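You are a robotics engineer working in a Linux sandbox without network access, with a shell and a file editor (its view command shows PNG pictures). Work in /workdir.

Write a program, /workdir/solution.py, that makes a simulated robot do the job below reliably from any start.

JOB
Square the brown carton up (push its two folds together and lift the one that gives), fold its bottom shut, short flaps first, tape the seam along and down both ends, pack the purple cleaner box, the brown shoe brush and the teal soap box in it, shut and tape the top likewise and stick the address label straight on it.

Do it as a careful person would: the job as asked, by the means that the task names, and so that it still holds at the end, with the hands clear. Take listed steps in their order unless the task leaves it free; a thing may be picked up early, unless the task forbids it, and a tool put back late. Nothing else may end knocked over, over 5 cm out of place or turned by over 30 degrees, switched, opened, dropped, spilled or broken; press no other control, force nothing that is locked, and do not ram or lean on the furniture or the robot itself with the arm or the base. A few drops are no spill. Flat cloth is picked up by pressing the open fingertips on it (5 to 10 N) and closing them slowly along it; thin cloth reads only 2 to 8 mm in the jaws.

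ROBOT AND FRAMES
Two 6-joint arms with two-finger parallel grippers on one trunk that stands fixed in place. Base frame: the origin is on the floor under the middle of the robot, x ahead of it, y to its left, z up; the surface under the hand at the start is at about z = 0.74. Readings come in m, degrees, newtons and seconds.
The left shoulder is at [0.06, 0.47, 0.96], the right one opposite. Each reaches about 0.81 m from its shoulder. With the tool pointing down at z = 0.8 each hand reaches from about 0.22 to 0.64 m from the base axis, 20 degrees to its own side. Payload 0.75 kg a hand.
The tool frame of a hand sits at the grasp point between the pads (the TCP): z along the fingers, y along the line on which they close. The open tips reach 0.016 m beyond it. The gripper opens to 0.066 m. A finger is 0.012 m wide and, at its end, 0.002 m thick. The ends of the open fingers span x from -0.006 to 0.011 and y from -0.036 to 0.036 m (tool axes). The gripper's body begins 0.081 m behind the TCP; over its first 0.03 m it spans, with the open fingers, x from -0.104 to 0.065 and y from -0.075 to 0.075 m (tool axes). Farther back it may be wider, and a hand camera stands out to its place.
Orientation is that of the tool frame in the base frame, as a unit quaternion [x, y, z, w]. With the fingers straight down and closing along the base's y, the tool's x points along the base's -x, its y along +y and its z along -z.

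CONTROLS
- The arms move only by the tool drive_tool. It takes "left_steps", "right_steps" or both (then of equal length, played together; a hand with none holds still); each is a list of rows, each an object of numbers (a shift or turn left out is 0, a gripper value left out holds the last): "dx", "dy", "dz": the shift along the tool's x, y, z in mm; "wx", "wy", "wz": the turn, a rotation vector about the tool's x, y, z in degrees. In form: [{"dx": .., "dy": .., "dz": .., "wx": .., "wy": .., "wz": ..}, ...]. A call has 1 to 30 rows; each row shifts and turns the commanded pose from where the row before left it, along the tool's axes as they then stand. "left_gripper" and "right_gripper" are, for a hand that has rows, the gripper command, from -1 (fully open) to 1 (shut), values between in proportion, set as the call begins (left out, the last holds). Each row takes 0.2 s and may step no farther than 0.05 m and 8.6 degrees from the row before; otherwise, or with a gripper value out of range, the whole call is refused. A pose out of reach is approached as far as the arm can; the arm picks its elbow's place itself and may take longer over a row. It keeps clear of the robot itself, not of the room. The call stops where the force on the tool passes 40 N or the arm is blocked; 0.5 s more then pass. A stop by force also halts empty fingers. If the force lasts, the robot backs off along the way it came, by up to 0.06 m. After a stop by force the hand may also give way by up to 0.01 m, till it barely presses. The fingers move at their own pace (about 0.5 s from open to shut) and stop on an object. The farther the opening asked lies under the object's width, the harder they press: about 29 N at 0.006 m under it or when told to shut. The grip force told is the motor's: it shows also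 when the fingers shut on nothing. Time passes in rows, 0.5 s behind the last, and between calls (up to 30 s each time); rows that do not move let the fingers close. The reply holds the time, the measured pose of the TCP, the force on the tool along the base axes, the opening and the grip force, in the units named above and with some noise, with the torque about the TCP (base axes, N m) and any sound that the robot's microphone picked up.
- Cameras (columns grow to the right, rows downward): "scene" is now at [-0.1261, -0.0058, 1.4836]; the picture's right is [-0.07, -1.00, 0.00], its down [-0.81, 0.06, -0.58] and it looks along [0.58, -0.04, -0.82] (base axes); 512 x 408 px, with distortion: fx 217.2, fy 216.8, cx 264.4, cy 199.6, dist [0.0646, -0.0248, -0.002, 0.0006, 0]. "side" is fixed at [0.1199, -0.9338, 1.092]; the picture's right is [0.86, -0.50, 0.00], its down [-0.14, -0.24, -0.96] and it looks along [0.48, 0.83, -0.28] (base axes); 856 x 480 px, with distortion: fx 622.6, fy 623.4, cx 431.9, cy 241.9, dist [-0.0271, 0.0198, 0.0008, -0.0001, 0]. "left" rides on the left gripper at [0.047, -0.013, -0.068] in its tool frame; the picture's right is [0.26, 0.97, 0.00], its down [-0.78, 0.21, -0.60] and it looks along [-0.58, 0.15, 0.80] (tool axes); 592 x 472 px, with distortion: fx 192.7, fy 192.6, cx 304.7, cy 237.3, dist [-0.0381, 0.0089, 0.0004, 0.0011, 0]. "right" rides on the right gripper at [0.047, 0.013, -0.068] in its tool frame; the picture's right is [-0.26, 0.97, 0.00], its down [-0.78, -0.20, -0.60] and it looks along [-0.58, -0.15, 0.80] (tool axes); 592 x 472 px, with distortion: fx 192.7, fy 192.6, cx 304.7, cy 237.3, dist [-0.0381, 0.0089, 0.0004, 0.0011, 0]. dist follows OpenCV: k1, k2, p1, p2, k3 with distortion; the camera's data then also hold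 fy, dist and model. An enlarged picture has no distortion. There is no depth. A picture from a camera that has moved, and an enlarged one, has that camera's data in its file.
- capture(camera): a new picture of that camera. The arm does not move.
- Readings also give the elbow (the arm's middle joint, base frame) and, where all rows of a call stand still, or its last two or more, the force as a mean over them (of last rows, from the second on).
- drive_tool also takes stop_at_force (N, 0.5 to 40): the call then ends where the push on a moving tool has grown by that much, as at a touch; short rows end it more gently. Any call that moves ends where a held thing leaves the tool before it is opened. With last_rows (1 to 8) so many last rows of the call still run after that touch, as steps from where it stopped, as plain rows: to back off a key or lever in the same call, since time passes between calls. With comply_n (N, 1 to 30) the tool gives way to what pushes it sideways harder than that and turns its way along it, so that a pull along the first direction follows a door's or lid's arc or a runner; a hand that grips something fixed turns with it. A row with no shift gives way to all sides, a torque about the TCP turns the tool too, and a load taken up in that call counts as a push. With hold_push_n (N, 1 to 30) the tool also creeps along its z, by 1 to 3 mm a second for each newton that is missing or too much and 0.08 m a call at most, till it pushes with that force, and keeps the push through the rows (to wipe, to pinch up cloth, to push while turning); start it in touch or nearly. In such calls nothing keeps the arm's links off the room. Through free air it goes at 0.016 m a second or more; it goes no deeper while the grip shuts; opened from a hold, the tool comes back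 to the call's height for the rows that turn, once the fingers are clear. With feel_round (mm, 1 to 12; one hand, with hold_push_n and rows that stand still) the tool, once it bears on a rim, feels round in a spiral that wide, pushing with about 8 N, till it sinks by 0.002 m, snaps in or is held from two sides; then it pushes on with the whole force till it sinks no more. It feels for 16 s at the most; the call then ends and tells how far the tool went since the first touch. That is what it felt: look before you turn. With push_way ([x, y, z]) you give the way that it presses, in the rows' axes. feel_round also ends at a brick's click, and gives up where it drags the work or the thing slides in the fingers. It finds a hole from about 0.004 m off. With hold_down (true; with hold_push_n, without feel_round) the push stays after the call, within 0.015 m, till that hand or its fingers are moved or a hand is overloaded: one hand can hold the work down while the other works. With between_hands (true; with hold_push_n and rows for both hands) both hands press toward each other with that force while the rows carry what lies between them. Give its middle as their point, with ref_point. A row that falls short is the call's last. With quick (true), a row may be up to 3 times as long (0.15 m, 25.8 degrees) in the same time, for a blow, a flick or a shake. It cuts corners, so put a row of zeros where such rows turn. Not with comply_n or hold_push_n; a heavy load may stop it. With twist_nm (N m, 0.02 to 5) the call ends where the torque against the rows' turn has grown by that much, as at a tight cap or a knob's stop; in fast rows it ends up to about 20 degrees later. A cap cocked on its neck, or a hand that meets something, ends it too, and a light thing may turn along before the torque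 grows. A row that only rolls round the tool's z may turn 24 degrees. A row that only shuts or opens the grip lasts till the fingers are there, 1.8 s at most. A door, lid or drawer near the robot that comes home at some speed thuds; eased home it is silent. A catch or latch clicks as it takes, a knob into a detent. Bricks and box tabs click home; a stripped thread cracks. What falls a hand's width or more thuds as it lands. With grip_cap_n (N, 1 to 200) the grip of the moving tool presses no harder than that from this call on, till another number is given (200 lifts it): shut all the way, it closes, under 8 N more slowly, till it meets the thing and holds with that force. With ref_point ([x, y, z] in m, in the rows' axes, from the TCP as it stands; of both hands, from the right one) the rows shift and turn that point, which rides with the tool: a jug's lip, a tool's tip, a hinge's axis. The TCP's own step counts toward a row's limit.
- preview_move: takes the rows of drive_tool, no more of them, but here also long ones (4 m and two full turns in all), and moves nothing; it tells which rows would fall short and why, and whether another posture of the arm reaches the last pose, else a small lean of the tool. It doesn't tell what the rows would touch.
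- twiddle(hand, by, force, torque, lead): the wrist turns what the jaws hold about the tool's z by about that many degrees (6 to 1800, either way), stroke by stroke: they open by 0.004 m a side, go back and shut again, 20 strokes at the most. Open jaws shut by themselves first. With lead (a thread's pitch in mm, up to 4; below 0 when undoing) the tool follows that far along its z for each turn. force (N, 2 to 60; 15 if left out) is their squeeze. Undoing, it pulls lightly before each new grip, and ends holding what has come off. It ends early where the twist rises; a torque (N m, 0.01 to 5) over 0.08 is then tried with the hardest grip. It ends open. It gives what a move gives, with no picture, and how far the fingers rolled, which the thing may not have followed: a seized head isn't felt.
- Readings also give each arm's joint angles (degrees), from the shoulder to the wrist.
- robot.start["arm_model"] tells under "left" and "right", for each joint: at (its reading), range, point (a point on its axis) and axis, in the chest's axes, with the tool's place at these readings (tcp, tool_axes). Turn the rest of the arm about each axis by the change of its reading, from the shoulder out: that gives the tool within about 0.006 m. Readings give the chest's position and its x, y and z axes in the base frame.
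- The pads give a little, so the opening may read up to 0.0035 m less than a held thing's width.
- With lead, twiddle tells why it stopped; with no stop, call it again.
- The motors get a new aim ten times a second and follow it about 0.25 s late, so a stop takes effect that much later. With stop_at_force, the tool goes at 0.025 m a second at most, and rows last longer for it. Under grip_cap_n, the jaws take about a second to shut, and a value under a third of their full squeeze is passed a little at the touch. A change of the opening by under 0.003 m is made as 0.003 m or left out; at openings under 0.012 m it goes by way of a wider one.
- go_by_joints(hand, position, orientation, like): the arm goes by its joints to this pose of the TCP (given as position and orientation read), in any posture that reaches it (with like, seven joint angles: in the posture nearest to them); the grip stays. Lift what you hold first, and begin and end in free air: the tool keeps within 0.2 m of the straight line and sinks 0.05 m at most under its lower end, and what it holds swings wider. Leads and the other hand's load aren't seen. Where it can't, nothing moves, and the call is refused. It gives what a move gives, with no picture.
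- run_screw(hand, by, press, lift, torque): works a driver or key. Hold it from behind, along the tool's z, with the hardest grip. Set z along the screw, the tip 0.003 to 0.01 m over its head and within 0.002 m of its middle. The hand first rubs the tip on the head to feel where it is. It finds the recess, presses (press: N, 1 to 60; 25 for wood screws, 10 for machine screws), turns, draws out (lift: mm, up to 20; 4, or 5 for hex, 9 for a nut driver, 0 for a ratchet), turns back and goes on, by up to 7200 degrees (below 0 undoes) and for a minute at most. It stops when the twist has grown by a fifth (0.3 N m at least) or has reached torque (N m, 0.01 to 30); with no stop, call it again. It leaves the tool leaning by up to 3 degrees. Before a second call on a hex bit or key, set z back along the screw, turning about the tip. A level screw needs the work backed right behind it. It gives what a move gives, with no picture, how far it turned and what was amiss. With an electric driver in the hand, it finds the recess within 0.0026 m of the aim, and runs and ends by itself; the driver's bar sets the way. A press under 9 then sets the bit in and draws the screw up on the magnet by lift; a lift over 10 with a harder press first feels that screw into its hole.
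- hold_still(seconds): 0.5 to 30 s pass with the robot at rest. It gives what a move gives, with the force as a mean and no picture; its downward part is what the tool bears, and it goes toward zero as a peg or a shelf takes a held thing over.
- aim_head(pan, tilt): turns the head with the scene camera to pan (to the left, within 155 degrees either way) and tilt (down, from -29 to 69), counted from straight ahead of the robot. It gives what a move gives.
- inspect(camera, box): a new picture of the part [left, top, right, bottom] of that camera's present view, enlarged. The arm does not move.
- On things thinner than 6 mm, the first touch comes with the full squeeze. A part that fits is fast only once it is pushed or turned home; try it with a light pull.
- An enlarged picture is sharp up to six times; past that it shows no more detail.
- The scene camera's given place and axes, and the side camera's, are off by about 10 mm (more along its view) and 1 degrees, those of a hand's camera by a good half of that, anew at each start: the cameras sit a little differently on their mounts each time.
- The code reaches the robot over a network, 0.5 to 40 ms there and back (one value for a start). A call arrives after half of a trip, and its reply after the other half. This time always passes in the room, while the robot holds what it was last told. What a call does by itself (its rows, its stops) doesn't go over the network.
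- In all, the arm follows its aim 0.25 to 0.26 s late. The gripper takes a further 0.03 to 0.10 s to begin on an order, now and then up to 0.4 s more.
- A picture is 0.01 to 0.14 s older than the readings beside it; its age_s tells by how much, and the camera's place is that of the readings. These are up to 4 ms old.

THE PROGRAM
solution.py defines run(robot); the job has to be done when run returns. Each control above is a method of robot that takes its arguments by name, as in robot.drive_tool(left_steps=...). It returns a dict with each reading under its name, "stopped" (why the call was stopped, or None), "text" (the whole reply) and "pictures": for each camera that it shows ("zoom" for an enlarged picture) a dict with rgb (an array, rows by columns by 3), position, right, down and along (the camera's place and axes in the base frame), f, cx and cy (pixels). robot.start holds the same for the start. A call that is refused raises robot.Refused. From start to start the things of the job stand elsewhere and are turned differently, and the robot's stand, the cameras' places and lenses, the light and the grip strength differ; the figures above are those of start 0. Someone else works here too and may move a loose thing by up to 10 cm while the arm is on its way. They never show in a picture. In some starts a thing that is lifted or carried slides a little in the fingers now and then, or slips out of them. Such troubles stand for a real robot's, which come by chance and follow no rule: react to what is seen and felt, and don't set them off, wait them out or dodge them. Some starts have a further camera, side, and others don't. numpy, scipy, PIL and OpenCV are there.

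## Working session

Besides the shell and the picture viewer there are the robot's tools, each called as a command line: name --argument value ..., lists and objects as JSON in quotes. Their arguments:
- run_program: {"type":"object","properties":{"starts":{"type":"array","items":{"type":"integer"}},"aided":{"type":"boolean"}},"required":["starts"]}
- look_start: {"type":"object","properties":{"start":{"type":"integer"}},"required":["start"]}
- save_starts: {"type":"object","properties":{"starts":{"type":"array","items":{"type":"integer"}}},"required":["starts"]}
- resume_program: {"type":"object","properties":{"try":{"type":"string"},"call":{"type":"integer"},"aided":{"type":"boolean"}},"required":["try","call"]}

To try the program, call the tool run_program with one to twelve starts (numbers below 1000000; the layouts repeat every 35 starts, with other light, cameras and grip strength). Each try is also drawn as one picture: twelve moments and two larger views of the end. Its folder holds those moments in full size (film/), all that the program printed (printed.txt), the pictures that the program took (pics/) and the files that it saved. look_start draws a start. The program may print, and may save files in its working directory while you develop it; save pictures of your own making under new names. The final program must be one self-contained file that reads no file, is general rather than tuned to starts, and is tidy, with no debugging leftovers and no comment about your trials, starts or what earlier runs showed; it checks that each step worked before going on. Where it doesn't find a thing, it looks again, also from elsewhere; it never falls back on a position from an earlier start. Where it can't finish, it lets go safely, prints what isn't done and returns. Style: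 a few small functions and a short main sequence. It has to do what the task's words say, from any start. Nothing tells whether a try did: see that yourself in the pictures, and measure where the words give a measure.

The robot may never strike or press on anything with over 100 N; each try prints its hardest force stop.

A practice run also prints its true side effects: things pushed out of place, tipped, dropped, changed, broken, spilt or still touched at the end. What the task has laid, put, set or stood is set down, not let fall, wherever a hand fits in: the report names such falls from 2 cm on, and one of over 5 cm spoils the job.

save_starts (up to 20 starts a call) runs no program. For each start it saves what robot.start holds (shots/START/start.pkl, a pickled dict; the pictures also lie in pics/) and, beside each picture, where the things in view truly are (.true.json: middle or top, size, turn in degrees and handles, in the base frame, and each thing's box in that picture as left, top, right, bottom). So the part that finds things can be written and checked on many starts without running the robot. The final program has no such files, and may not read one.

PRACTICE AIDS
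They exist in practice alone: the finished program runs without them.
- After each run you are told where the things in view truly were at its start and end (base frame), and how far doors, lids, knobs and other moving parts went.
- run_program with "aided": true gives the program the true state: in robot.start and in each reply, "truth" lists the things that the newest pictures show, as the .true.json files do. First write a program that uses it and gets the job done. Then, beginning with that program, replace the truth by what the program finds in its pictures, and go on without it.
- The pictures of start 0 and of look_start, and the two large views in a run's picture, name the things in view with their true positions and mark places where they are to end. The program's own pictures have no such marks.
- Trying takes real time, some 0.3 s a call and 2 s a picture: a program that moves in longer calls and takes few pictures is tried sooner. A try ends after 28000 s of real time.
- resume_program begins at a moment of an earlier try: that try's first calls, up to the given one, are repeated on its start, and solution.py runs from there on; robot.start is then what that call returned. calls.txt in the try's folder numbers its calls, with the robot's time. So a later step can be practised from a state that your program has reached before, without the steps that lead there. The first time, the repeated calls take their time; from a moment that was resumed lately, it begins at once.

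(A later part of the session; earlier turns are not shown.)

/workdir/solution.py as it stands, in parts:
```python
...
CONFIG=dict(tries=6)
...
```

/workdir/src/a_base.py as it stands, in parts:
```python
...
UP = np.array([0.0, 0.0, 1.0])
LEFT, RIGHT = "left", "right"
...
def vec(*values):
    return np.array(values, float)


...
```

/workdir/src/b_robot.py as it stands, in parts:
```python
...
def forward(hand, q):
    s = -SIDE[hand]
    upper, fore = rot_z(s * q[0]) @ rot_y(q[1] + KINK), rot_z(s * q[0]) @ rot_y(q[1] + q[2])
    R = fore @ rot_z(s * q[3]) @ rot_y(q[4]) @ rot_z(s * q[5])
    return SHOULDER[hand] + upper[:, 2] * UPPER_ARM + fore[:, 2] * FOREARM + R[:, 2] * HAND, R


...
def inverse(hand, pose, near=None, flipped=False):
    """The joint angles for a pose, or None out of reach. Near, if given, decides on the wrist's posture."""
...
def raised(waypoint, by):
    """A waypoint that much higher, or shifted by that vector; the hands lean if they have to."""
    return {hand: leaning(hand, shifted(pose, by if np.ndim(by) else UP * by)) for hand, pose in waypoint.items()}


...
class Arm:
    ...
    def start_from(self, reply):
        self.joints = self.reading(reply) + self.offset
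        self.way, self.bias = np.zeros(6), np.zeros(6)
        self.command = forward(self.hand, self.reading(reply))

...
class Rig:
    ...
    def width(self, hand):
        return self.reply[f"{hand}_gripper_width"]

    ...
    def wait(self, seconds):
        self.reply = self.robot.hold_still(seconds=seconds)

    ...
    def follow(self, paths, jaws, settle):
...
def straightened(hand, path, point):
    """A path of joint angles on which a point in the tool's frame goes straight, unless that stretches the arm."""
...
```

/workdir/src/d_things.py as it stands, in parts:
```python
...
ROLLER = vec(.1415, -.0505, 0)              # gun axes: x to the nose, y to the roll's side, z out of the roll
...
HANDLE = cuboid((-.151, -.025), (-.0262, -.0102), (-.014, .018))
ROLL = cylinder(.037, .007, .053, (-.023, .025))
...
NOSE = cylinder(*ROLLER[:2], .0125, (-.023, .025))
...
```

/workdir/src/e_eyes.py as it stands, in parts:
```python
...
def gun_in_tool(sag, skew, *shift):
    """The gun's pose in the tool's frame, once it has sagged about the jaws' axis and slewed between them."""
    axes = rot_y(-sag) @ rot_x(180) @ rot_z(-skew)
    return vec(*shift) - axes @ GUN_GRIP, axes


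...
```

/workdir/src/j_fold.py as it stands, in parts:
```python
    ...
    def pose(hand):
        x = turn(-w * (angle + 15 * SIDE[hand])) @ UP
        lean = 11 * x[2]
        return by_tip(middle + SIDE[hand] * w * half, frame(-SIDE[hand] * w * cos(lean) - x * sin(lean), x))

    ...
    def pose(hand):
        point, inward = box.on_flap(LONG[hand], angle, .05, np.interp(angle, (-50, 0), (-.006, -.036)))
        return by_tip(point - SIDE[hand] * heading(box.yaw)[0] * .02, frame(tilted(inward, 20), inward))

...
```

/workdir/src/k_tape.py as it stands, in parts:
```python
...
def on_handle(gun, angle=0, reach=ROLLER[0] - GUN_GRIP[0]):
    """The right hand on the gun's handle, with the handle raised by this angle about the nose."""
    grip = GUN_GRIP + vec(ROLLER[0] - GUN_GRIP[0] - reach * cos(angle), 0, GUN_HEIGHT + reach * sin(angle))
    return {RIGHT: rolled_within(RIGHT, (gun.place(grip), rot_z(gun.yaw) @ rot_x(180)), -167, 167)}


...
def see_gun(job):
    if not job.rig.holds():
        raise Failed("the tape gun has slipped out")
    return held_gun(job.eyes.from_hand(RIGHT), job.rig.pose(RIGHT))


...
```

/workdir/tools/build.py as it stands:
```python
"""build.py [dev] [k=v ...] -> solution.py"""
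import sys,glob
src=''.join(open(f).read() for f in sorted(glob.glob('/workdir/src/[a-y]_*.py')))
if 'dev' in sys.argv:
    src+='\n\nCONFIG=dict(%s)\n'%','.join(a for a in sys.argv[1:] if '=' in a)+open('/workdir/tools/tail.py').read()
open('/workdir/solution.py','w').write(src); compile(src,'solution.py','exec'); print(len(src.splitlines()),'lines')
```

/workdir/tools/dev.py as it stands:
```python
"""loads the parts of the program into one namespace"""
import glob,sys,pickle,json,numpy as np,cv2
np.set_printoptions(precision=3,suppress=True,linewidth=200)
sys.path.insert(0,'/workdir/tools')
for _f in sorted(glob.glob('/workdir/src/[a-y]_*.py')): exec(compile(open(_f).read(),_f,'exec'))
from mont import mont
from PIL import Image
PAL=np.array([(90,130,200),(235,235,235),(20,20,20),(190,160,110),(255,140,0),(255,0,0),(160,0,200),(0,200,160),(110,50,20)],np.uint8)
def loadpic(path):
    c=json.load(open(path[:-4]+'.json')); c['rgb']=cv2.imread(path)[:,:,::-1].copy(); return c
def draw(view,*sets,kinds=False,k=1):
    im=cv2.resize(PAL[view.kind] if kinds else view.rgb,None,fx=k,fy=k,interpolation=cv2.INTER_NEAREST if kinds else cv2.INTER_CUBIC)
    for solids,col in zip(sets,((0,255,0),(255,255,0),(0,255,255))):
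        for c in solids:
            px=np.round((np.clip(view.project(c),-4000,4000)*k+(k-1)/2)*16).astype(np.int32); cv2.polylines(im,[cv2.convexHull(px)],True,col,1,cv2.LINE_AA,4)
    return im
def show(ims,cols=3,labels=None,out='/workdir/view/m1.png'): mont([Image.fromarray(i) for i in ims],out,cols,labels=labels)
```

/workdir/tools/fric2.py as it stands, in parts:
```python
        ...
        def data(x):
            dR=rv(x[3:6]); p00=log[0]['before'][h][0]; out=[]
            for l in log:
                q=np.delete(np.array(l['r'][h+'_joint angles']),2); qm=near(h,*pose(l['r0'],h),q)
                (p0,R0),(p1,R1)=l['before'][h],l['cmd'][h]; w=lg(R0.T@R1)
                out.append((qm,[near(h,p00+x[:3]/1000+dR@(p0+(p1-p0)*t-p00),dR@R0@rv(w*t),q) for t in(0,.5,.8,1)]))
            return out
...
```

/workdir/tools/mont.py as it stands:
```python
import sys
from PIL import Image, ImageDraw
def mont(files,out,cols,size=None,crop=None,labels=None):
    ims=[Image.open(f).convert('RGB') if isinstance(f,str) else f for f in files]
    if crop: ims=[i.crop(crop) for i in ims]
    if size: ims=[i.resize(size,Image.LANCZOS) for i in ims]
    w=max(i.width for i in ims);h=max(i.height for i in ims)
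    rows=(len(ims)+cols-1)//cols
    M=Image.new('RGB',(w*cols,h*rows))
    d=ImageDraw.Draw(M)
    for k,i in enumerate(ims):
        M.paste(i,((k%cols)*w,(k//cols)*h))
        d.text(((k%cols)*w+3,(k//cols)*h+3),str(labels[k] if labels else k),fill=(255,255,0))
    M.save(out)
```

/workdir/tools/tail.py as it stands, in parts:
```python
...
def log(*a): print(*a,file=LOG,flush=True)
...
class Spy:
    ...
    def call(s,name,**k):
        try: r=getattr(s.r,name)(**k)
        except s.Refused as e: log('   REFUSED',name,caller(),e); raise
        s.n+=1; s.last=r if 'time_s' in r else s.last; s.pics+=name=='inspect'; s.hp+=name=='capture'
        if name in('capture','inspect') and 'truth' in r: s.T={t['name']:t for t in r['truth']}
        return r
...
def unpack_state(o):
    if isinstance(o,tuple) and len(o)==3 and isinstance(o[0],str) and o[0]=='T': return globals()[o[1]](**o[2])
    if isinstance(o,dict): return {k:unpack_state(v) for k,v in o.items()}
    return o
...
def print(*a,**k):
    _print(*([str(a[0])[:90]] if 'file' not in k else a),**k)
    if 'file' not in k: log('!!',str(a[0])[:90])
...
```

```bash
cd /workdir; for s in 2123 2147 2169; do echo == $s; grep -n -B9 -A3 "!! seal.*left the tool\|!! seal.*held thing" runs/105_start$s/log.txt | cut -d- -f2- | cut -c1-190; grep -h "GUN" runs/105_start$s/log.txt | head -1| cut -c1-200; done
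```

```text
== 2123
 633  841.3 tear_off:2           d7  R[ 0 -2 -3] w23 F13 heard: snap 
     gun cap40 sag40 skew6 roller[0.158 0.052 0.124] 
 635  846.2 tear_off:4           d20 R[ 2 -2 -5] w23 F18 
     gun cap41 sag47 skew5 roller[0.143 0.05  0.138] 
 637  847.7 lay_gun_down:3       d3  R[ 1 -4 -4] w23 F18 
 638  854.2 lay_gun_down:4       d30 R[ 15 -26  33] w22 F19 
 639  858.0 lay_gun_down:4       d16 R[-3 -1 -5] w22 F18 
     gun cap42 sag48 skew2 roller[0.145 0.04  0.14 ] 
 641  860.1 lay_gun_down:7       d2  R[ 0 -3 -2] w0 F5 stopped in row 2 (right hand): the held thing left the tool
644:!! seal_top: stopped in row 2 (right hand): the held thing left the tool; the commanded pose 
 642  861.1 tried:3              d3  L[0 0 0] w66 F2 R[0 0 0] w0 F4 stopped in row 1 (right hand): the held thing left the tool
!! While letting go: stopped in row 1 (right hand): the held thing left the tool; the command
 643  862.2 tried:3              d3  L[ 4 -1 15] w66 F21 R[-1  1  7] w0 F7 
     GUN pic130 None -
== 2147
 321  416.5 near_end:10          d3  R[-8  2 -1] w22 F14 heard: rip 
 322  418.1 near_end:10          d5  R[ 1 -2 -2] w22 F13 
D near h-16 sag40 a0 e8 w22 d13 R > RR
 323  420.0 tear_off:2           d7  R[ 0 -2 -3] w22 F12 heard: snap 
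     gun cap17 sag42 skew1 roller[0.154 0.038 0.121] 
 325  424.9 tear_off:4           d20 R[ 0  0 -9] w22 F18 
     gun cap18 sag48 skew0 roller[0.141 0.033 0.138] 
 327  427.6 lay_gun_down:3       d9  R[ 4 -2 -8] w22 F4 
 328  434.2 lay_gun_down:4       d30 R[ -9 -22  85] w0 F3 heard: thud stopped in row 28 (right hand): the held thing left the tool
317:!! seal_bottom: stopped in row 28 (right hand): the held thing left the tool; the commanded p
 329  435.3 tried:3              d3  L[0 0 1] w66 F6 R[0 0 0] w0 F3 
 330  436.7 tried:3              d4  L[ 2  1 17] w66 F20 R[-1  0  7] w0 F7 
 331  438.0 tried:3              d4  L[ 1  4 15] w66 F8 R[-2  0 11] w0 F6 
     GUN pic73 None -
== 2169
 609  814.5 near_end:10          d3  R[-8  4 -3] w22 F11 
 610  816.0 near_end:10          d5  R[ 0  0 -3] w22 F13 
D near h-16 sag42 a0 e1 w22 d21 R > R
 611  818.0 tear_off:2           d7  R[ 0 -2 -3] w22 F12 heard: snap 
     gun cap40 sag46 skew2 roller[0.145 0.038 0.134] 
 613  822.2 tear_off:4           d17 R[ 4 -4 -4] w22 F12 
     gun cap41 sag50 skew1 roller[0.136 0.036 0.141] 
 615  823.7 lay_gun_down:3       d3  R[ 4 -4 -6] w22 F14 
 616  829.0 lay_gun_down:4       d30 R[53 49 98] w0 F3 stopped in row 22 (right hand): the held thing left the tool
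618:!! seal_top: stopped in row 22 (right hand): the held thing left the tool; the commanded pose
 617  830.1 tried:3              d3  L[0 0 0] w66 F2 R[0 0 0] w0 F2 
 618  831.4 tried:3              d4  L[ 3 -2 19] w66 F27 R[-2  0  9] w0 F8 
 619  833.1 tried:3              d6  L[-1  4 17] w66 F8 R[-2  1 10] w0 F4 
     GUN pic32 None -
```

```bash
cd /workdir; sed -n 1,200p runs/105_start2141/log.txt | grep -vE "calibrate|tried|survey:" | cut -c1-170 | head -50; cat src/h_goods.py | head -120
```

```text
== 0 survey after call 2 t=1.4 real 2
     FIND FAILED pic25 Soap(x=0.595037425393778, y=0.47220248411980414, yaw=-27.0, size=(0.07, 0.045, 0.028), colours=(7,), name='soap box') | -
     find pic54 find_gun:1 tape gun (0.555 -0.499 24) 0.1s
== 1 clear_table after call 100 t=103.7 real 149
fix [-2.671 -1.021  0.513 -0.01  -0.165  0.14 ] [-0.046  0.418 -0.232 -0.118 -1.224 -3.634] [ 0.302 -0.295  0.162 -0.814 -0.924  0.577] [ 0.044  0.011 -0.072] edge 0.3290
     find pic56 park:1 cleaner box (0.412 0.070 89) 0.1s
 102  110.5 take_good:8          d18 L[-4 -1 -3] w60 F18 
     find pic57 take_good:8 cleaner box (0.412 0.070 89) 0.1s
 104  111.7 take_good:13         d3  L[-5 -1 -2] w60 F5 
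 105  112.4 take_good:13         d1  L[ 0  1 -3] w60 F7 
 106  113.2 take_good:13         d1  L[ 0  2 -2] w60 F6 
 107  114.5 take_good:14         d4  L[ 7 -1 11] w60 F13 
!! park: a finger has come down on the cleaner box
     find pic58 park:1 cleaner box (0.413 0.069 89) 0.1s
 114  126.2 take_good:8          d14 L[-2  0 -2] w60 F21 
     find pic59 take_good:8 cleaner box (0.412 0.069 89) 0.1s
 116  132.2 take_good:13         d27 L[ 1 -1  2] w60 F20 
 117  132.9 take_good:13         d1  L[ 0  2 -1] w60 F7 
 118  133.6 take_good:13         d1  L[-1  2 -1] w60 F16 
 119  135.0 take_good:14         d4  L[ 6  1 11] w60 F16 
!! park: a finger has come down on the cleaner box
     find pic60 park:1 cleaner box (0.414 0.068 89) 0.1s
 126  145.7 take_good:8          d14 L[-2  0 -3] w60 F20 
     find pic61 take_good:8 cleaner box (0.414 0.068 90) 0.1s
 128  146.9 take_good:13         d3  L[ 2  1 -1] w60 F5 
 129  147.6 take_good:13         d1  L[ 0  0 -1] w60 F9 
 130  148.9 take_good:14         d4  L[ 3 -1 11] w60 F15 
!! park: a finger has come down on the cleaner box
     find pic62 park:1 cleaner box (0.415 0.066 89) 0.1s
 137  159.4 take_good:8          d14 L[-2  0 -1] w60 F21 
     find pic63 take_good:8 cleaner box (0.415 0.066 90) 0.1s
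 139  160.7 take_good:13         d3  L[ 1  1 -1] w60 F5 
 140  162.0 take_good:14         d4  L[ 5 -1 11] w59 F14 
!! park: a finger has come down on the cleaner box
     find pic64 park:1 cleaner box (0.418 0.064 90) 0.1s
 147  172.6 take_good:8          d14 L[ 0  1 -2] w60 F25 
     find pic65 take_good:8 cleaner box (0.418 0.064 90) 0.1s
 149  173.8 take_good:13         d3  L[-1 -1  1] w60 F5 
 150  175.1 take_good:14         d4  L[ 2 -3 10] w60 F20 
!! park: a finger has come down on the cleaner box
     find pic66 park:1 cleaner box (0.420 0.062 90) 0.1s
 157  186.1 take_good:8          d14 L[-3  3 -1] w60 F23 
     find pic67 take_good:8 cleaner box (0.420 0.062 91) 0.1s
 159  187.3 take_good:13         d3  L[-1  0  1] w60 F5 
 160  188.6 take_good:14         d4  L[ 1 -3 10] w59 F16 
!! park: a finger has come down on the cleaner box
!! Not done: clear the work place; square the carton up; stand it on its top flaps; fold the 
END 166 195.8 -



# ------------------------------------------------------------------ the goods

PACKING = {     # its place along and across the carton; the hand's lean and shift along it, and its tilt to the side
    CLEANER.name: ((0, -.041), (15, 0), 15),
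    BRUSH.name: ((-.048, .017), (0, .016), 0),
    SOAP.name: ((.056, .017), (28, -.012), 0)}
CARRY, OVER_FLAPS = .15, .19


def holding(good, lean, shift, tilt=0):
    """The left hand across one of the goods."""
    u = heading(good.yaw)[0]
    tips = good.at(shift, 0, TABLE + (good.size[2] - .026 if good.size[2] > .04 else .006 + .008 * sin(lean)))
    return by_tip(tips, turn(-u * tilt) @ frame(tilted(u, lean), -u))


def opening_for(good):
    return min(good.size[1] + .018, OPEN)


def grasp_room(good, hold, obstacles):
    """The clearance of the open hand on its way down to this grasp; below 0 if it can't be had."""
    pose = holding(good, *hold)
    if not reachable(LEFT, pose) or not reachable(LEFT, leaning(LEFT, shifted(pose, UP * CARRY))):
        return -1.0
    return min(hand_clearance(shifted(pose, UP * up), opening_for(good), obstacles) for up in (0, .025, .05))


def best_grasp(job, good, holds):
    """Of these holds, taken from either end, the first with enough room: its room, the thing so turned, the hold."""
    obstacles = job.obstacles(good)
    ends = [replace(good, yaw=wrap(good.yaw + 45 + half) - 45) for half in (0, 180)]
    ends.sort(key=lambda end: abs(end.yaw + 45))
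    return max(((min(grasp_room(end, hold, obstacles), .005), end, hold) for hold in holds for end in ends),
               key=lambda grasp: grasp[0])


def any_grasp(job, good):
    shifts = (0, good.size[0] / 4, -good.size[0] / 4)
    return best_grasp(job, good, [(lean, shift) for shift in shifts for lean in (0, 15, 28)])


def take_good(job, good, choose):
    """Picks a thing up with the grasp that choose(thing) gives; returns the thing as it lay, and the hold."""
    rig = job.rig

    def hover(thing):
        _, end, hold = choose(thing)
        return raised({LEFT: holding(end, *hold)}, .11)

    job.goods[good.name] = job.approach(good, hover, jaws={LEFT: opening_for(good)})
    clearance, good, hold = choose(job.goods[good.name])
    if clearance < -.004:
        raise Failed(f"there is no room for the hand round the {good.name}")
    grasp = {LEFT: holding(good, *hold)}
    rig.swing(raised(grasp, .045), settle=True)
    rig.move(raised(grasp, .012), step=.012)
    if rig.pose(LEFT)[0][2] > grasp[LEFT][0][2] + .021:
        raise Failed(f"a finger has come down on the {good.name}")
    rig.move(grasp, step=.012, settle=True)
    rig.take([LEFT], good.size[1] * .55, good.size[1] + .006)
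    job.put_back = lambda: carry_to(job, good, grasp, OVER_FLAPS + .015)
    rig.move(raised(grasp, .04), raised(grasp, CARRY), step=.03)
    return good, hold


def set_down(job, good, place, slack=.018):
    rig = job.rig
    rig.move(raised(place, .035), step=.025, settle=True)
    with suppress(Stopped):
        rig.move(place, step=.006)
    if not rig.holds() or np.linalg.norm(rig.pose(LEFT)[0] - place[LEFT][0]) > .022:
        raise Failed(f"the {good.name} did not get to its place")
    job.put_back = None
    rig.grip({LEFT: min(rig.width(LEFT) + slack, OPEN)})
    rig.move(backed(place, .05), raised(backed(place, .09), .09), step=.03)


def carry_to(job, good, place, height):
    job.rig.move(at_least({LEFT: job.rig.pose(LEFT)}, place[LEFT][0][2] + height))
    job.rig.swing(raised(place, height))
    set_down(job, good, place)


def parking_spot(job, good, hold):
    """A free place to the left of the work, from which the thing can be taken for packing."""
    obstacles = job.obstacles(good)
    left_hand = Thing(*squaring_spot(job).at(-.21)[:2], 0, (.13, .21, 0))
    places = itertools.product(np.arange(job.edge + .05, .58, .02), np.arange(.26, .76, .01), (0, -90, 90))
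    places = sorted(places, key=lambda p: math.hypot(p[0] - .4, p[1] - .25) + abs(p[2] + 45) / 3000)
    for margin, (x, y, yaw) in itertools.product((.013, .007, .001), places):
        spot = replace(good, x=x, y=y, yaw=yaw)
        points = spot.points()
        if (np.all(points.min(0)[:2] > (job.edge + .025, .24)) and left_hand.distance(points) > 0
                and spot.distance(obstacles) > .03
                and min(grasp_room(spot, how, obstacles) for how in (hold, PACKING[good.name][1])) > margin):
            return spot
    raise Failed(f"there is no free place for the {good.name}")


def draw_out(job, good):
    """Draws a thing that the jaws can't get round away from the label feeder, with a fingertip on its top."""
    rig, away = job.rig, -heading(job.label.yaw)[0]

    def on_top(thing):
        return {LEFT: leaning(LEFT, by_tip(thing.at(z=TABLE + thing.size[2]), frame(tilted(-away, 13), away)))}

    good = job.approach(good, lambda thing: raised(backed(on_top(thing), .09), away * .02), jaws={LEFT: 0})
    rig.move(backed(on_top(good), .02), step=.02, settle=True)
    pressed = raised(on_top(good), rig.touch(on_top(good))[LEFT])
    drawn = raised(pressed, away * (.035 + good.size[0] / 2))
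    rig.move(pushing(pressed, -7 * UP), pushing(drawn, -7 * UP), step=.01)
    rig.move(raised(drawn, .12))
    job.goods[good.name] = job.eyes.find(good.moved(away * .05))


def park(job, name):
    good = job.goods[name] = job.eyes.find(job.goods[name])
```

```bash
cd /workdir; cat > /tmp/y.py <<'E'
import glob,re
for f in sorted(glob.glob('runs/*/log.txt')):
    L=open(f).read().splitlines(); t0=None; sags=[]; others=sum('left the tool' in l and '(left hand)' in l and l.startswith('!!') and 'letting' not in l for l in L)
    for i,l in enumerate(L):
        m=re.match(r'\s*(\d+)\s+([\d.]+) (\S+)',l)
        if m and m[3].startswith('take_gun'): t0=float(m[2]); sags=[]
        g=re.search(r'gun cap\d+ sag(-?\d+) skew(-?\d+) roller\[([^]]*)\]',l)
        if g: sags.append((g[1],g[2],[round(1000*float(x)) for x in g[3].split()]))
        if m and t0 and '(right hand): the held thing left' in l and not m[3].startswith(('tried','stand','square','turn','take_label','lay_label')) and sags:
            print(f[5:-8],m[3],re.search(r'row \d+',l)[0],f'{float(m[2])-t0:.0f}s', 'first',*sags[0],'last',*sags[-1],'other slips',others); t0=None
E
python /tmp/y.py; grep -n "^def gun_in_tool" -A10 src/*.py | cut -d- -f3-; grep -n "^GUN_GRIP\|^HANDLE\|^ROLLER\|^GUN_HEIGHT\|^ROLL \|^HUB\|^BAND" src/*.py | cut -c1-200
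```

```text
084_start0 far_end:3 row 4 47s first 17 -4 [189, 13, 52] last 11 1 [191, 33, 30] other slips 0
084_start14 lay_gun_down:6 row 26 137s first 16 -3 [198, 23, 45] last 28 3 [189, 46, 68] other slips 0
086_start20 lay_gun_down:6 row 14 30s first 50 -2 [137, 26, 139] last 49 -2 [142, 26, 140] other slips 0
100_start2039 lay_gun_down:4 row 25 164s first 52 -2 [128, 26, 151] last 58 3 [117, 43, 170] other slips 0
100_start2059 lay_gun_down:4 row 22 149s first 52 -1 [138, 36, 129] last 53 1 [139, 42, 132] other slips 0
102_start2100 lay_gun_down:4 row 15 161s first 37 -2 [161, 25, 111] last 42 2 [158, 35, 130] other slips 0
105_start2123 lay_gun_down:7 row 2 160s first 46 0 [142, 32, 130] last 48 2 [145, 40, 140] other slips 0
105_start2147 lay_gun_down:4 row 28 128s first 51 -1 [131, 29, 140] last 48 0 [141, 33, 138] other slips 0
105_start2169 lay_gun_down:4 row 22 146s first 50 -1 [134, 30, 139] last 50 1 [136, 36, 141] other slips 1
src/e_eyes.py:132:def gun_in_tool(sag, skew, *shift):
    """The gun's pose in the tool's frame, once it has sagged about the jaws' axis and slewed between them."""
    axes = rot_y(-sag) @ rot_x(180) @ rot_z(-skew)
    return vec(*shift) - axes @ GUN_GRIP, axes


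def held_gun(view, pose):
    """The place of the roller and the gun's axes in the tool's frame, as the hand's camera shows them."""
    reddish = (view.hue[..., 0] > .2) & (view.hue.sum(2) > .17) & (view.light > .06)
    red = np.where(reddish, 1, -1).astype(np.float32)
    whole = np.maximum(red, view.votes((TAPE,), (MAT, PALE)))
src/d_things.py:141:GUN_HEIGHT = .029                           # of its middle plane, as it lies on its side
src/d_things.py:142:ROLLER = vec(.1415, -.0505, 0)              # gun axes: x to the nose, y to the roll's side, z out of the roll
src/d_things.py:143:GUN_GRIP = vec(-.044, -.0176, -.005)
src/d_things.py:144:HANDLE = cuboid((-.151, -.025), (-.0262, -.0102), (-.014, .018))
src/d_things.py:145:ROLL = cylinder(.037, .007, .053, (-.023, .025))
src/d_things.py:146:HUB = cylinder(.037, .007, .0365, (.026,))
src/d_things.py:148:BAND = np.vstack([NOSE, ROLL[[21, 51]]])
```

```bash
cd /workdir/tools; cat > /tmp/x.py <<'E'
from dev import *
import pickle
np.set_printoptions(precision=0,suppress=True,linewidth=200)
def load(f):
    D=[];h=open(f,'rb')
    while 1:
        try: D.append(pickle.load(h))
        except EOFError: return D
for run,n0,sag in(('105_start2147',327,48),('105_start2169',615,50),('105_start2123',637,47)):
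    D=[d for d in load(f'/workdir/runs/{run}/data.pkl') if d[2]=='right' and n0<=d[0]<=n0+4]
    for d in D: print(d[0],d[1],d[4],'goal',d[5],'read',d[9])
    a,b=D[0][5],D[1][5]
    p,A=gun_in_tool(sag,0,0,0,.006); roller=p+A@ROLLER
    rows=math.ceil(np.abs(a-b).max()/7)
    path=straightened(RIGHT,np.linspace(a,b,rows+1),roller)
    for i,q in enumerate(path):
        if i%4: continue
        P,R=forward(RIGHT,q); pts=np.vstack([HANDLE,ROLL,NOSE])@A.T+p; W=pts@R.T+P
        print('  ',i,q,'tcp',P*1000,'g',R.T@-UP*100,'nose',R@A[:,0]*100,'minz',round(W[:,2].min()*1000),'minx',round(W[:,0].min()*1000))
E
PYTHONPATH=.:$PYTHONPATH python /tmp/x.py
```

```text
327 lay_gun_down:3 9 goal [ 22.  -7.  74.  40.  80. -52.] read [ 22.  -6.  74.  39.  80. -51.]
328 lay_gun_down:4 30 goal [ -3.  16.  89.   3.  74. 165.] read [-16.   7.  88.  23.  77.  46.]
329 tried:3 3 goal [-16.   7.  88.  23.  77.  46.] read [-16.   7.  88.  23.  77.  46.]
330 tried:3 4 goal [-18.   6.  82.  23.  84.  46.] read [-18.   5.  82.  23.  84.  46.]
331 tried:3 4 goal [-18.   5.  82.  23.  84.  46.] read [-18.   4.  82.  22.  84.  47.]
   0 [ 22.  -7.  74.  40.  80. -52.] tcp [ 378. -209. 1257.] g [78.  4. 63.] nose [  7.  15. -99.] minz 1052 minx 341
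   4 [ 11.  -0.  73.  35.  79. -24.] tcp [ 461. -280. 1204.] g [ 62. -33.  71.] nose [-24.  23. -94.] minz 1023 minx 367
   8 [-1.  4. 78. 30. 78.  4.] tcp [ 504. -375. 1134.] g [ 27. -52.  81.] nose [-39.  48. -78.] minz 983 minx 401
   12 [-10.   6.  85.  26.  77.  32.] tcp [ 497. -458. 1070.] g [ -8. -46.  88.] nose [-28.  74. -61.] minz 946 minx 402
   16 [-15.   5.  93.  21.  77.  60.] tcp [ 469. -505. 1027.] g [-26. -25.  93.] nose [ -1.  86. -52.] minz 912 minx 387
   20 [-15.   4.  97.  16.  76.  88.] tcp [ 450. -520. 1005.] g [-27.  -6.  96.] nose [ 28.  80. -53.] minz 880 minx 395
   24 [-12.   6.  97.  11.  75. 116.] tcp [ 450. -516.  989.] g [-19.   5.  98.] nose [ 49.  62. -60.] minz 847 minx 389
   28 [ -7.  11.  94.   6.  74. 144.] tcp [ 470. -501.  972.] g [-9.  7. 99.] nose [ 63.  38. -68.] minz 815 minx 394
615 lay_gun_down:3 3 goal [ 17. -11.  89.  34.  75. -54.] read [ 16. -11.  90.  34.  75. -56.]
616 lay_gun_down:4 30 goal [-10.   9.  99.   0.  75. 151.] read [-12.   5.  90.  23.  74.  13.]
617 tried:3 3 goal [-12.   5.  90.  23.  74.  13.] read [-12.   5.  90.  23.  74.  13.]
618 tried:3 4 goal [-14.   3.  85.  22.  81.  14.] read [-14.   2.  85.  22.  81.  14.]
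619 tried:3 6 goal [-14.   1.  85.  22.  81.  14.] read [-14.   1.  84.  22.  82.  14.]
   0 [ 17. -11.  89.  34.  75. -54.] tcp [ 387. -255. 1181.] g [68.  2. 74.] nose [   3.    4. -100.] minz 977 minx 341
   4 [  7.  -3.  86.  29.  75. -27.] tcp [ 457. -329. 1137.] g [ 52. -28.  81.] nose [-26.  15. -95.] minz 950 minx 360
   8 [-4.  2. 88. 25. 75.  0.] tcp [ 486. -422. 1082.] g [ 23. -42.  88.] nose [-39.  41. -82.] minz 920 minx 385
   12 [-14.   4.  93.  20.  75.  28.] tcp [ 472. -501. 1032.] g [ -5. -36.  93.] nose [-29.  67. -68.] minz 891 minx 374
   16 [-19.   4.  99.  16.  75.  55.] tcp [ 439. -546. 1000.] g [-19. -19.  96.] nose [ -3.  79. -61.] minz 865 minx 355
   20 [-20.   3. 102.  11.  75.  83.] tcp [ 416. -559.  984.] g [-19.  -3.  98.] nose [ 23.  74. -63.] minz 840 minx 356
   24 [-17.   3. 103.   7.  75. 110.] tcp [ 410. -554.  974.] g [-10.   6.  99.] nose [ 42.  58. -69.] minz 816 minx 355
   28 [-12.   6. 101.   3.  75. 137.] tcp [ 423. -541.  962.] g [ -0.   6. 100.] nose [ 54.  35. -76.] minz 792 minx 355
637 lay_gun_down:3 3 goal [ 20.  -4.  83.  36.  71. -67.] read [ 19.  -4.  83.  36.  72. -68.]
638 lay_gun_down:4 30 goal [ -6.  16.  89.  -4.  76. 151.] read [-17.  14.  88.  16.  74.  41.]
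639 lay_gun_down:4 16 goal [ -6.  16.  89.  -4.  76. 151.] read [ -6.  17.  89.  -4.  76. 150.]
641 lay_gun_down:7 2 goal [ -6.  17.  92.  -4.  72. 151.] read [ -6.  17.  92.  -4.  72. 150.]
   0 [ 20.  -4.  83.  36.  71. -67.] tcp [ 423. -221. 1181.] g [70. 17. 69.] nose [ 17.   2. -98.] minz 975 minx 393
   4 [ 11.   5.  76.  31.  72. -40.] tcp [ 498. -280. 1150.] g [ 64. -13.  75.] nose [-13.   5. -99.] minz 953 minx 422
   8 [  2.  11.  74.  26.  72. -13.] tcp [ 547. -366. 1104.] g [ 44. -36.  82.] nose [-35.  25. -90.] minz 927 minx 443
   12 [-6. 15. 76. 21. 73. 15.] tcp [ 554. -455. 1053.] g [ 16. -42.  89.] nose [-37.  53. -76.] minz 900 minx 465
   16 [-13.  15.  81.  16.  74.  42.] tcp [ 529. -521. 1012.] g [ -7. -32.  95.] nose [-20.  74. -65.] minz 875 minx 434
   20 [-16.  13.  87.  11.  74.  69.] tcp [ 496. -553.  988.] g [-15. -15.  98.] nose [  7.  79. -61.] minz 852 minx 422
   24 [-15.  12.  90.   6.  75.  97.] tcp [ 475. -559.  977.] g [-11.  -3.  99.] nose [ 32.  69. -65.] minz 830 minx 423
   28 [-11.  13.  91.   1.  75. 124.] tcp [ 471. -548.  968.] g [ -3.  -0. 100.] nose [ 50.  49. -71.] minz 808 minx 408
   32 [ -6.  16.  89.  -4.  76. 151.] tcp [ 484. -529.  953.] g [  4.  -5. 100.] nose [ 61.  23. -76.] minz 787 minx 410
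```

```bash
cd /workdir/tools; cat > /tmp/x.py <<'E'
from dev import *
import glob,re
np.set_printoptions(precision=0,suppress=True,linewidth=200)
rows=[]
for f in sorted(glob.glob('/workdir/runs/10[0-5]*/log.txt')):
    L=open(f).read().splitlines(); seq=None; who=''
    for l in L:
        m=re.match(r'\s*(\d+)\s+([\d.]+) (\S+)',l)
        if m:
            who=m[3]
            if who.startswith('take_gun'): seq=[]; laying=False
            if who.startswith('lay_gun_down') and seq and not laying: laying=True; rows.append([f[14:-8],list(seq),False])
            if '(right hand): the held thing left' in l and who.startswith('lay_gun'): rows[-1][2]=True
        g=re.search(r'gun cap\d+ sag(-?\d+) skew(-?\d+) roller\[([^]]*)\]',l)
        if g and seq is not None:
            r=vec(*map(float,g[3].split())); p,A=gun_in_tool(float(g[1]),float(g[2]),0,0,0); s=r-(p+A@ROLLER)
            seq.append((int(g[1]),int(g[2]),*(1000*A.T@s)))
def show(r): 
    a=np.array(r[1]); return f"{r[0]} first{a[0]} last{a[-1]} prev{a[-2]}"
for r in rows:
    if r[2]: print('DROP',show(r))
ok=np.array([r[1][-1] for r in rows if not r[2]]); first=np.array([r[1][0] for r in rows if not r[2]])
print(len(ok)); print('first',np.percentile(first,[5,25,50,75,95],axis=0)); print('last',np.percentile(ok,[5,25,50,75,95],axis=0))
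print(ok[np.argsort(ok[:,3])][:12]); 
E
PYTHONPATH=.:$PYTHONPATH python /tmp/x.py
```

```text
DROP 100_start2039 first[52. -2. 11.  0.  3.] last[58.  3. 23.  1.  4.] prev[43. 11. 25. -2. -3.]
DROP 100_start2059 first[52. -1.  0. -6. 24.] last[53.  1.  4. -6. 27.] prev[50.  1.  6. -5. 28.]
DROP 102_start2100 first[37. -2.  9.  1.  3.] last[42.  2. 20.  5.  4.] prev[27.  4. 21.  0. -2.]
DROP 105_start2123 first[46.  0.  7.  1.  7.] last[47.  5. 17.  0.  5.] prev[40.  6. 20.  2.  2.]
DROP 105_start2147 first[51. -1.  5.  1.  9.] last[48.  0. 11. -0.  7.] prev[42.  1. 11. -2.  8.]
DROP 105_start2169 first[50. -1.  7. -0.  8.] last[50.  1. 11.  0.  9.] prev[46.  2. 13.  2.  6.]
121
first [[ 8. -4. -0. -2. -2.]
 [42. -3.  4. -0.  4.]
 [48. -2.  6.  1.  8.]
 [51. -1.  8.  2. 11.]
 [54.  0. 10.  5. 17.]]
last [[-2. -1.  2. -3. -2.]
 [35.  1.  7. -1.  4.]
 [43.  2. 12.  1.  7.]
 [49.  4. 15.  2. 12.]
 [52.  7. 19.  5. 18.]]
[[ 51.   3.   4.  -6.  25.]
 [ 43.   3.   7.  -6.  37.]
 [ 43.   5.  27.  -6.  29.]
 [ 43.   4.  15.  -5.  19.]
 [ 44.   3.   8.  -5.  29.]
 [ 53.   2.   2.  -5.  25.]
 [ 40.   1.  10.  -3.   4.]
 [  2.  27. -11.  -3.   2.]
 [ -6.   6.   5.  -2.   4.]
 [ 42.   5.  10.  -2.  14.]
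 [ 38.   6.   7.  -2.  18.]
 [ 52.   0.   3.  -2.  14.]]
```

```bash
cd /workdir/tools; sed -n 118,169p ../src/b_robot.py; sed -n 322,332p ../runs/105_start2147/calls.txt | cut -c1-100
```

```text
    return {hand: beyond(hand, pose) for hand, pose in waypoint.items()}


def rows_between(a, b, step, angle):
    distance, rotation = np.linalg.norm(b[0] - a[0]), np.linalg.norm(turn_of(a[1].T @ b[1]))
    return max(1, math.ceil(max(distance / step, rotation / angle) - 1e-6))


class Arm:
    """Where one arm is meant to be, and what is known of its errors."""

    def __init__(self, hand, reply):
        self.hand = hand
        self.offset = np.zeros(6)           # true joint angles minus those read
        self.start_from(reply)

    def reading(self, reply):
        return np.delete(reply[f"{self.hand}_joint angles"], 2)

    def start_from(self, reply):
        self.joints = self.reading(reply) + self.offset
        self.way, self.bias = np.zeros(6), np.zeros(6)
        self.command = forward(self.hand, self.reading(reply))

    def aim(self, q):
        """The command that brings the arm to these joint angles in spite of its weight and friction."""
        upper, fore = sin(q[1] + KINK), sin(q[1] + q[2])
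        hand = fore * cos(q[4]) + cos(q[1] + q[2]) * cos(q[3]) * sin(q[4])
        sag = vec(0, 1.17 * upper + .68 * fore + .16 * hand, .32 * fore + .13 * hand, 0, 0, 0)
        play = PLAY + vec(0, .39 * abs(sag[1]), 0, 0, 0, 0)
        return forward(self.hand, q - self.offset + self.bias + play * self.way - sag)

    def aims(self, path):
        """The commands for a path of joint angles; the first one only takes up the play."""
        commands = []
        for q in path:
            self.way = np.where(np.abs(q - self.joints) > .02, np.sign(q - self.joints), self.way)
            commands += [self.aim(q)] if commands else [self.aim(self.joints), self.aim(q)]
            self.joints = q
        return commands

    def correct(self, error):
        """Pushes on the joints that fell short, and turns gently back those that went too far."""
        back = (error * self.way <= 0) & (np.abs(error) > .15)
        self.bias = np.clip(self.bias + np.where(back, .3, 1) * error, -3, 3)
        self.way = np.where(back, .5 * np.sign(error), self.way)

    def row(self, pose):
        p, R = self.command
        self.command = pose
        step = np.r_[R.T @ (pose[0] - p) * 1000, turn_of(R.T @ pose[1])]
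        return dict(zip(("dx", "dy", "dz", "wx", "wy", "wz"), step.tolist()))
322 418.1 s drive_tool
323 420.0 s drive_tool
324 420.0 s capture
325 424.9 s drive_tool
326 424.9 s capture
327 427.6 s drive_tool
328 434.2 s drive_tool
329 435.3 s drive_tool
330 436.7 s drive_tool
331 438.0 s drive_tool
332 439.8 s go_by_joints
```

View /workdir/runs/105_start2147/film.png

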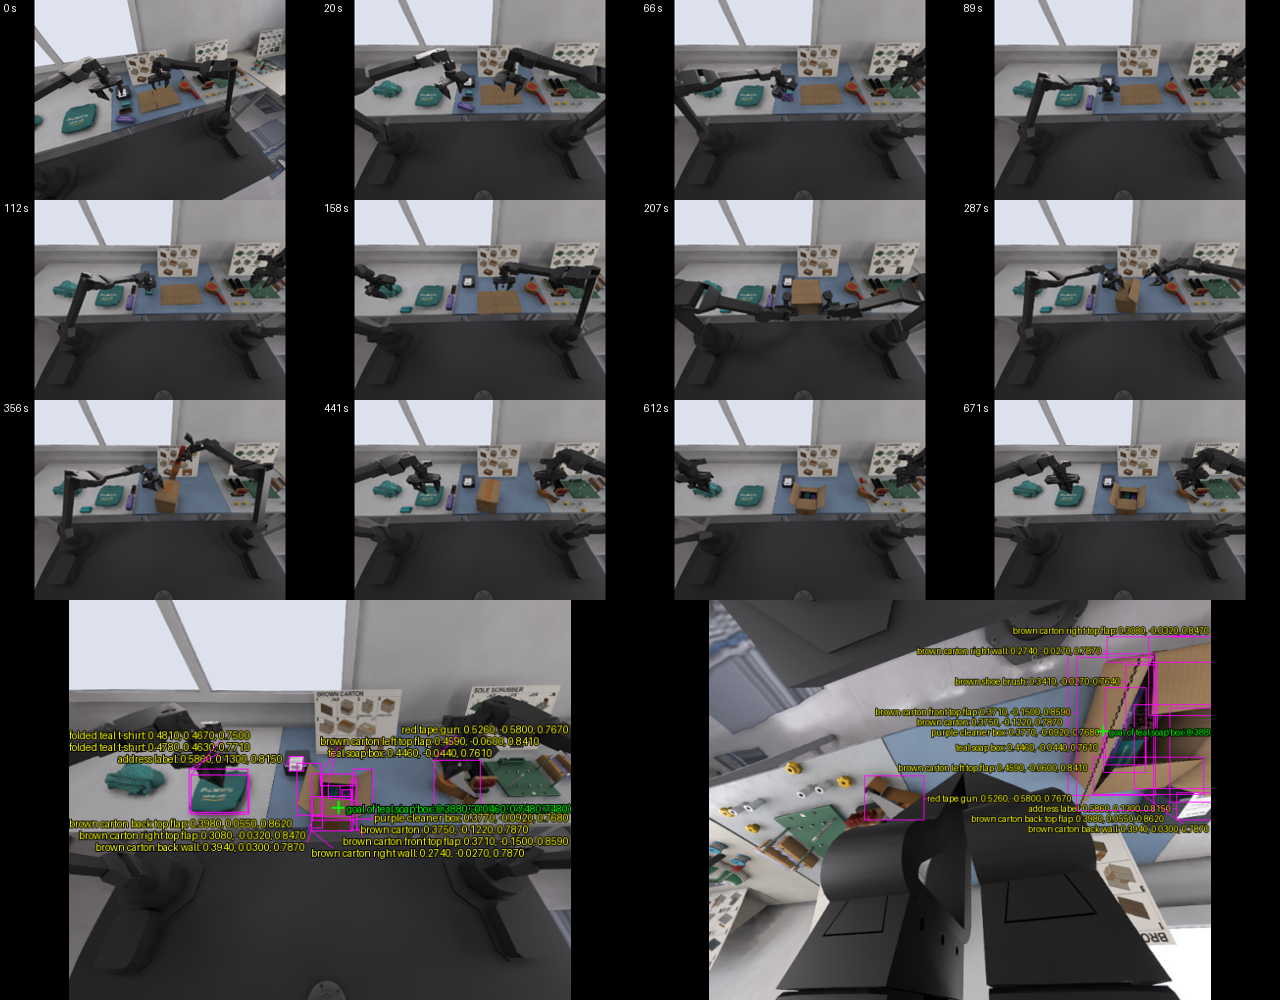

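```bash
cd /workdir/tools; cat > exp.py <<'E'
def setup(job,run):
    X=pickle.load(open(f'/workdir/runs/{run}/states.pkl','rb')); x=[s for s in X if s['t']<=job.robot.start['time_s']][-1]
    vars(job).update(unpack_state(x['job'])); job.eyes.fix,job.eyes.mount=x['eyes'][:2]; vars(job.eyes.whole).update(X[0]['eyes'][2])
    for h,a in job.rig.arms.items(): a.offset=x['arms'][h]['offset']; a.start_from(job.rig.reply)
    job.rig.taken={RIGHT:.012}
def gunlog(job,tag):
    job.robot.call('capture',camera='right'); k=job.robot.T.get('red tape gun'); p,R=job.rig.pose(RIGHT); r=job.rig.reply
    log('G',tag,r['time_s'],f"w{1000*job.rig.width(RIGHT):.1f} f{r['right_gripper_force']}",np.round(p*1000),k and [np.round(1000*R.T@(vec(*v)-p)) for v in(k['centre'],k['handles'][0])])
def drop(job):
    setup(job,'105_start2147'); rig=job.rig; gunlog(job,'start'); roller=see_gun(job)[0]
    if CONFIG.get('wait'):
        for i in range(CONFIG['wait']): rig.wait(3); gunlog(job,'wait')
    q=inverse(RIGHT,raised(on_handle(job.gun_place,40),.07)[RIGHT]); a=rig.arms[RIGHT].joints
    path=straightened(RIGHT,np.linspace(a,q,33),roller)
    try:
        for i in range(0,32,CONFIG.get('by',4)):
            rig.follow({RIGHT:path[i:i+CONFIG.get('by',4)+1]},None,False); gunlog(job,i)
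    except Failed as e: gunlog(job,str(e)[:60])
E
python build.py dev src=105 "exp='drop'" by=4
```

```text
2277 lines
```

resume_program --try "runs/105_start2147" --call 327 --aided true

```text
start 2147: the program ran to its end; ended at 444 s after 19 calls; force stops 0; side effects: pk carton back bottom is still touched; pk gun is still touched; picture: runs/106_start2147/film.png
truly, at the start (base frame, m): purple cleaner box middle [0.339, 0.135, 0.761], turned -111.0 degrees; brown carton inside top [0.448, -0.095, 0.818], turned -90.0 degrees; brown shoe brush middle [0.431, 0.13, 0.756], turned -93.0 degrees; teal soap box middle [0.503, 0.12, 0.754], turned -95.0 degrees; address label middle [0.586, 0.13, 0.815], turned -90.0 degrees; brown carton back bottom flap middle [0.404, -0.245, 0.751], turned to 0.0 degrees (shut 90.0, open 0.0); brown carton front bottom flap middle [0.404, -0.095, 0.742], turned to 0.0 degrees (shut 90.0, open 0.0); brown carton left bottom flap middle [0.408, -0.06, 0.748], turned to 0.0 degrees (shut 90.0, open 0.0); brown carton back wall middle [0.488, -0.245, 0.751], turned to 178.0 degrees (shut 90.0, open 0.0); brown carton left wall middle [0.488, -0.06, 0.748], turned to 2.0 degrees (shut 90.0, open 0.0); brown carton back top flap middle [0.572, -0.245, 0.751], turned to 0.0 degrees (shut 90.0, open 0.0); brown carton front top flap middle [0.572, -0.095, 0.742], turned to 0.0 degrees (shut 90.0, open 0.0); brown carton left top flap middle [0.568, -0.06, 0.748], turned to 0.0 degrees (shut 90.0, open 0.0); red tape gun middle [0.497, -0.476, 0.769], turned 10.0 degrees; label feeder middle [0.624, 0.13, 0.777], turned -90.0 degrees
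truly, at the end (base frame, m): brown carton middle [0.383, -0.122, 0.861], turned -13.0 degrees; purple cleaner box middle [0.388, 0.275, 0.761], turned 2.0 degrees; brown carton inside top [0.401, -0.047, 0.901], turned -13.0 degrees; brown shoe brush middle [0.547, 0.271, 0.756], turned 0.0 degrees; teal soap box middle [0.327, 0.61, 0.754], turned -89.0 degrees; address label middle [0.586, 0.13, 0.815], turned -90.0 degrees; brown carton back bottom flap middle [0.415, -0.01, 0.906], turned to 90.5 degrees (shut 90.0, open 0.0); brown carton back wall middle [0.424, 0.027, 0.861], turned to 92.5 degrees (shut 90.0, open 0.0); red tape gun middle [0.541, -0.455, 0.907], turned 12.0 degrees; brown carton right bottom flap middle [0.476, -0.063, 0.899], turned to 96.2 degrees (shut 90.0, open 0.0); brown carton left bottom flap middle [0.331, -0.032, 0.899], turned to 95.4 degrees (shut 90.0, open 0.0); brown carton front bottom flap middle [0.392, -0.084, 0.907], turned to 90.0 degrees (shut 90.0, open 0.0); brown carton back top flap middle [0.423, 0.021, 0.777], turned to 8.6 degrees (shut 90.0, open 0.0); brown carton right wall middle [0.512, -0.073, 0.861], turned to 87.5 degrees (shut 90.0, open 0.0); brown carton left wall middle [0.295, -0.022, 0.861], turned to 87.5 degrees (shut 90.0, open 0.0); brown carton right top flap middle [0.512, -0.074, 0.781], turned to -0.0 degrees (shut 90.0, open 0.0)
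truly, parts that move: brown carton back bottom flap turns from 90 (shut) to 0 (open) degrees: 0 at the start, -1.5 to 90.5 on the way, 90.5 at the end; brown carton front bottom flap turns from 90 (shut) to 0 (open) degrees: 0 at the start, -1 to 90.5 on the way, 90 at the end; brown carton left bottom flap turns from 90 (shut) to 0 (open) degrees: 0 at the start, -9.9 to 158 on the way, 95.4 at the end; brown carton back wall turns from 90 (shut) to 0 (open) degrees: 178 at the start, 45 to 178 on the way, 92.5 at the end; brown carton left wall turns from 90 (shut) to 0 (open) degrees: 2 at the start, 2 to 135 on the way, 87.5 at the end; brown carton back top flap turns from 90 (shut) to 0 (open) degrees: 0 at the start, -1.1 to 8.8 on the way, 8.6 at the end; brown carton front top flap turns from 90 (shut) to 0 (open) degrees: 0 at the start, -3.1 to 2.7 on the way, -2.5 at the end; brown carton left top flap turns from 90 (shut) to 0 (open) degrees: 0 at the start, 0 to 0 on the way, -0 at the end
```

```bash
cd /workdir; grep "^G\|gun cap" runs/106_start2147/log.txt | cut -c1-200; grep -v "^G\|gun cap" runs/106_start2147/log.txt | head -12 | cut -c1-120
```

```text
G start 427.6 w21.7 f29.1 [ 380. -218. 1240.] [array([ 45., -19.,  43.]), array([-20.,  -2., -24.])]
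     gun cap2 sag48 skew0 roller[0.142 0.033 0.138] [-4 -8  5]
G 0 430.5 w21.7 f29.8 [ 472. -293. 1186.] [array([ 44., -15.,  43.]), array([-21.,   2., -25.])]
G 4 433.0 w21.7 f28.5 [ 515. -394. 1120.] [array([ 45., -11.,  41.]), array([-19.,   7., -26.])]
G 8 435.3 w21.7 f29.2 [ 505. -482. 1057.] [array([49., -9., 41.]), array([-13.,   9., -27.])]
G 12 437.3 w21.7 f29.1 [ 473. -528. 1017.] [array([ 51., -11.,  46.]), array([ -9.,   8., -26.])]
G 16 438.8 w21.7 f29.1 [ 450. -539.  998.] [array([ 54., -13.,  45.]), array([ -5.,   6., -26.])]
G 20 440.4 w21.7 f29.3 [ 446. -532.  985.] [array([ 55., -16.,  44.]), array([ -4.,   2., -28.])]
G 24 441.9 w21.7 f29.6 [ 460. -513.  969.] [array([ 56., -20.,  43.]), array([ -3.,  -1., -29.])]
G 28 443.5 w21.7 f29.2 [ 491. -488.  950.] [array([ 54., -23.,  43.]), array([ -4.,  -6., -29.])]
state from /workdir/runs/105_start2147/states.pkl 4 0.20476999999999992
 166  430.5 drop:8               d9  R[ 3  1 -3] w22 F18 
 168  433.0 drop:8               d9  R[ 2  3 -3] w22 F4 
 170  435.3 drop:8               d9  R[ 3  3 -3] w22 F3 
 172  437.3 drop:8               d7  R[ 4  4 -4] w22 F17 
 174  438.8 drop:8               d5  R[ 5  5 -3] w22 F16 
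 176  440.4 drop:8               d5  R[ 5  4 -4] w22 F3 
 178  441.9 drop:8               d5  R[ 3  4 -6] w22 F15 
 180  443.5 drop:8               d5  R[ 2  5 -3] w22 F16 
END 182 443.5 c[ 0.403 -0.047  0.861] yaw-13.1 uz-0.00 vz-1.00 th88 bb90 bt9 fb90 lb95 rb96

    brown carton: {'centre': [0.383, -0.122, 0.861], 'size': [0.22, 0.091, 0.004], 'yaw': -13.0, 'tilt': 90, 'foot_top_z
```

```bash
cd /workdir/tools; python build.py dev src=105 "exp='drop'" by=32
```

```text
2277 lines
```

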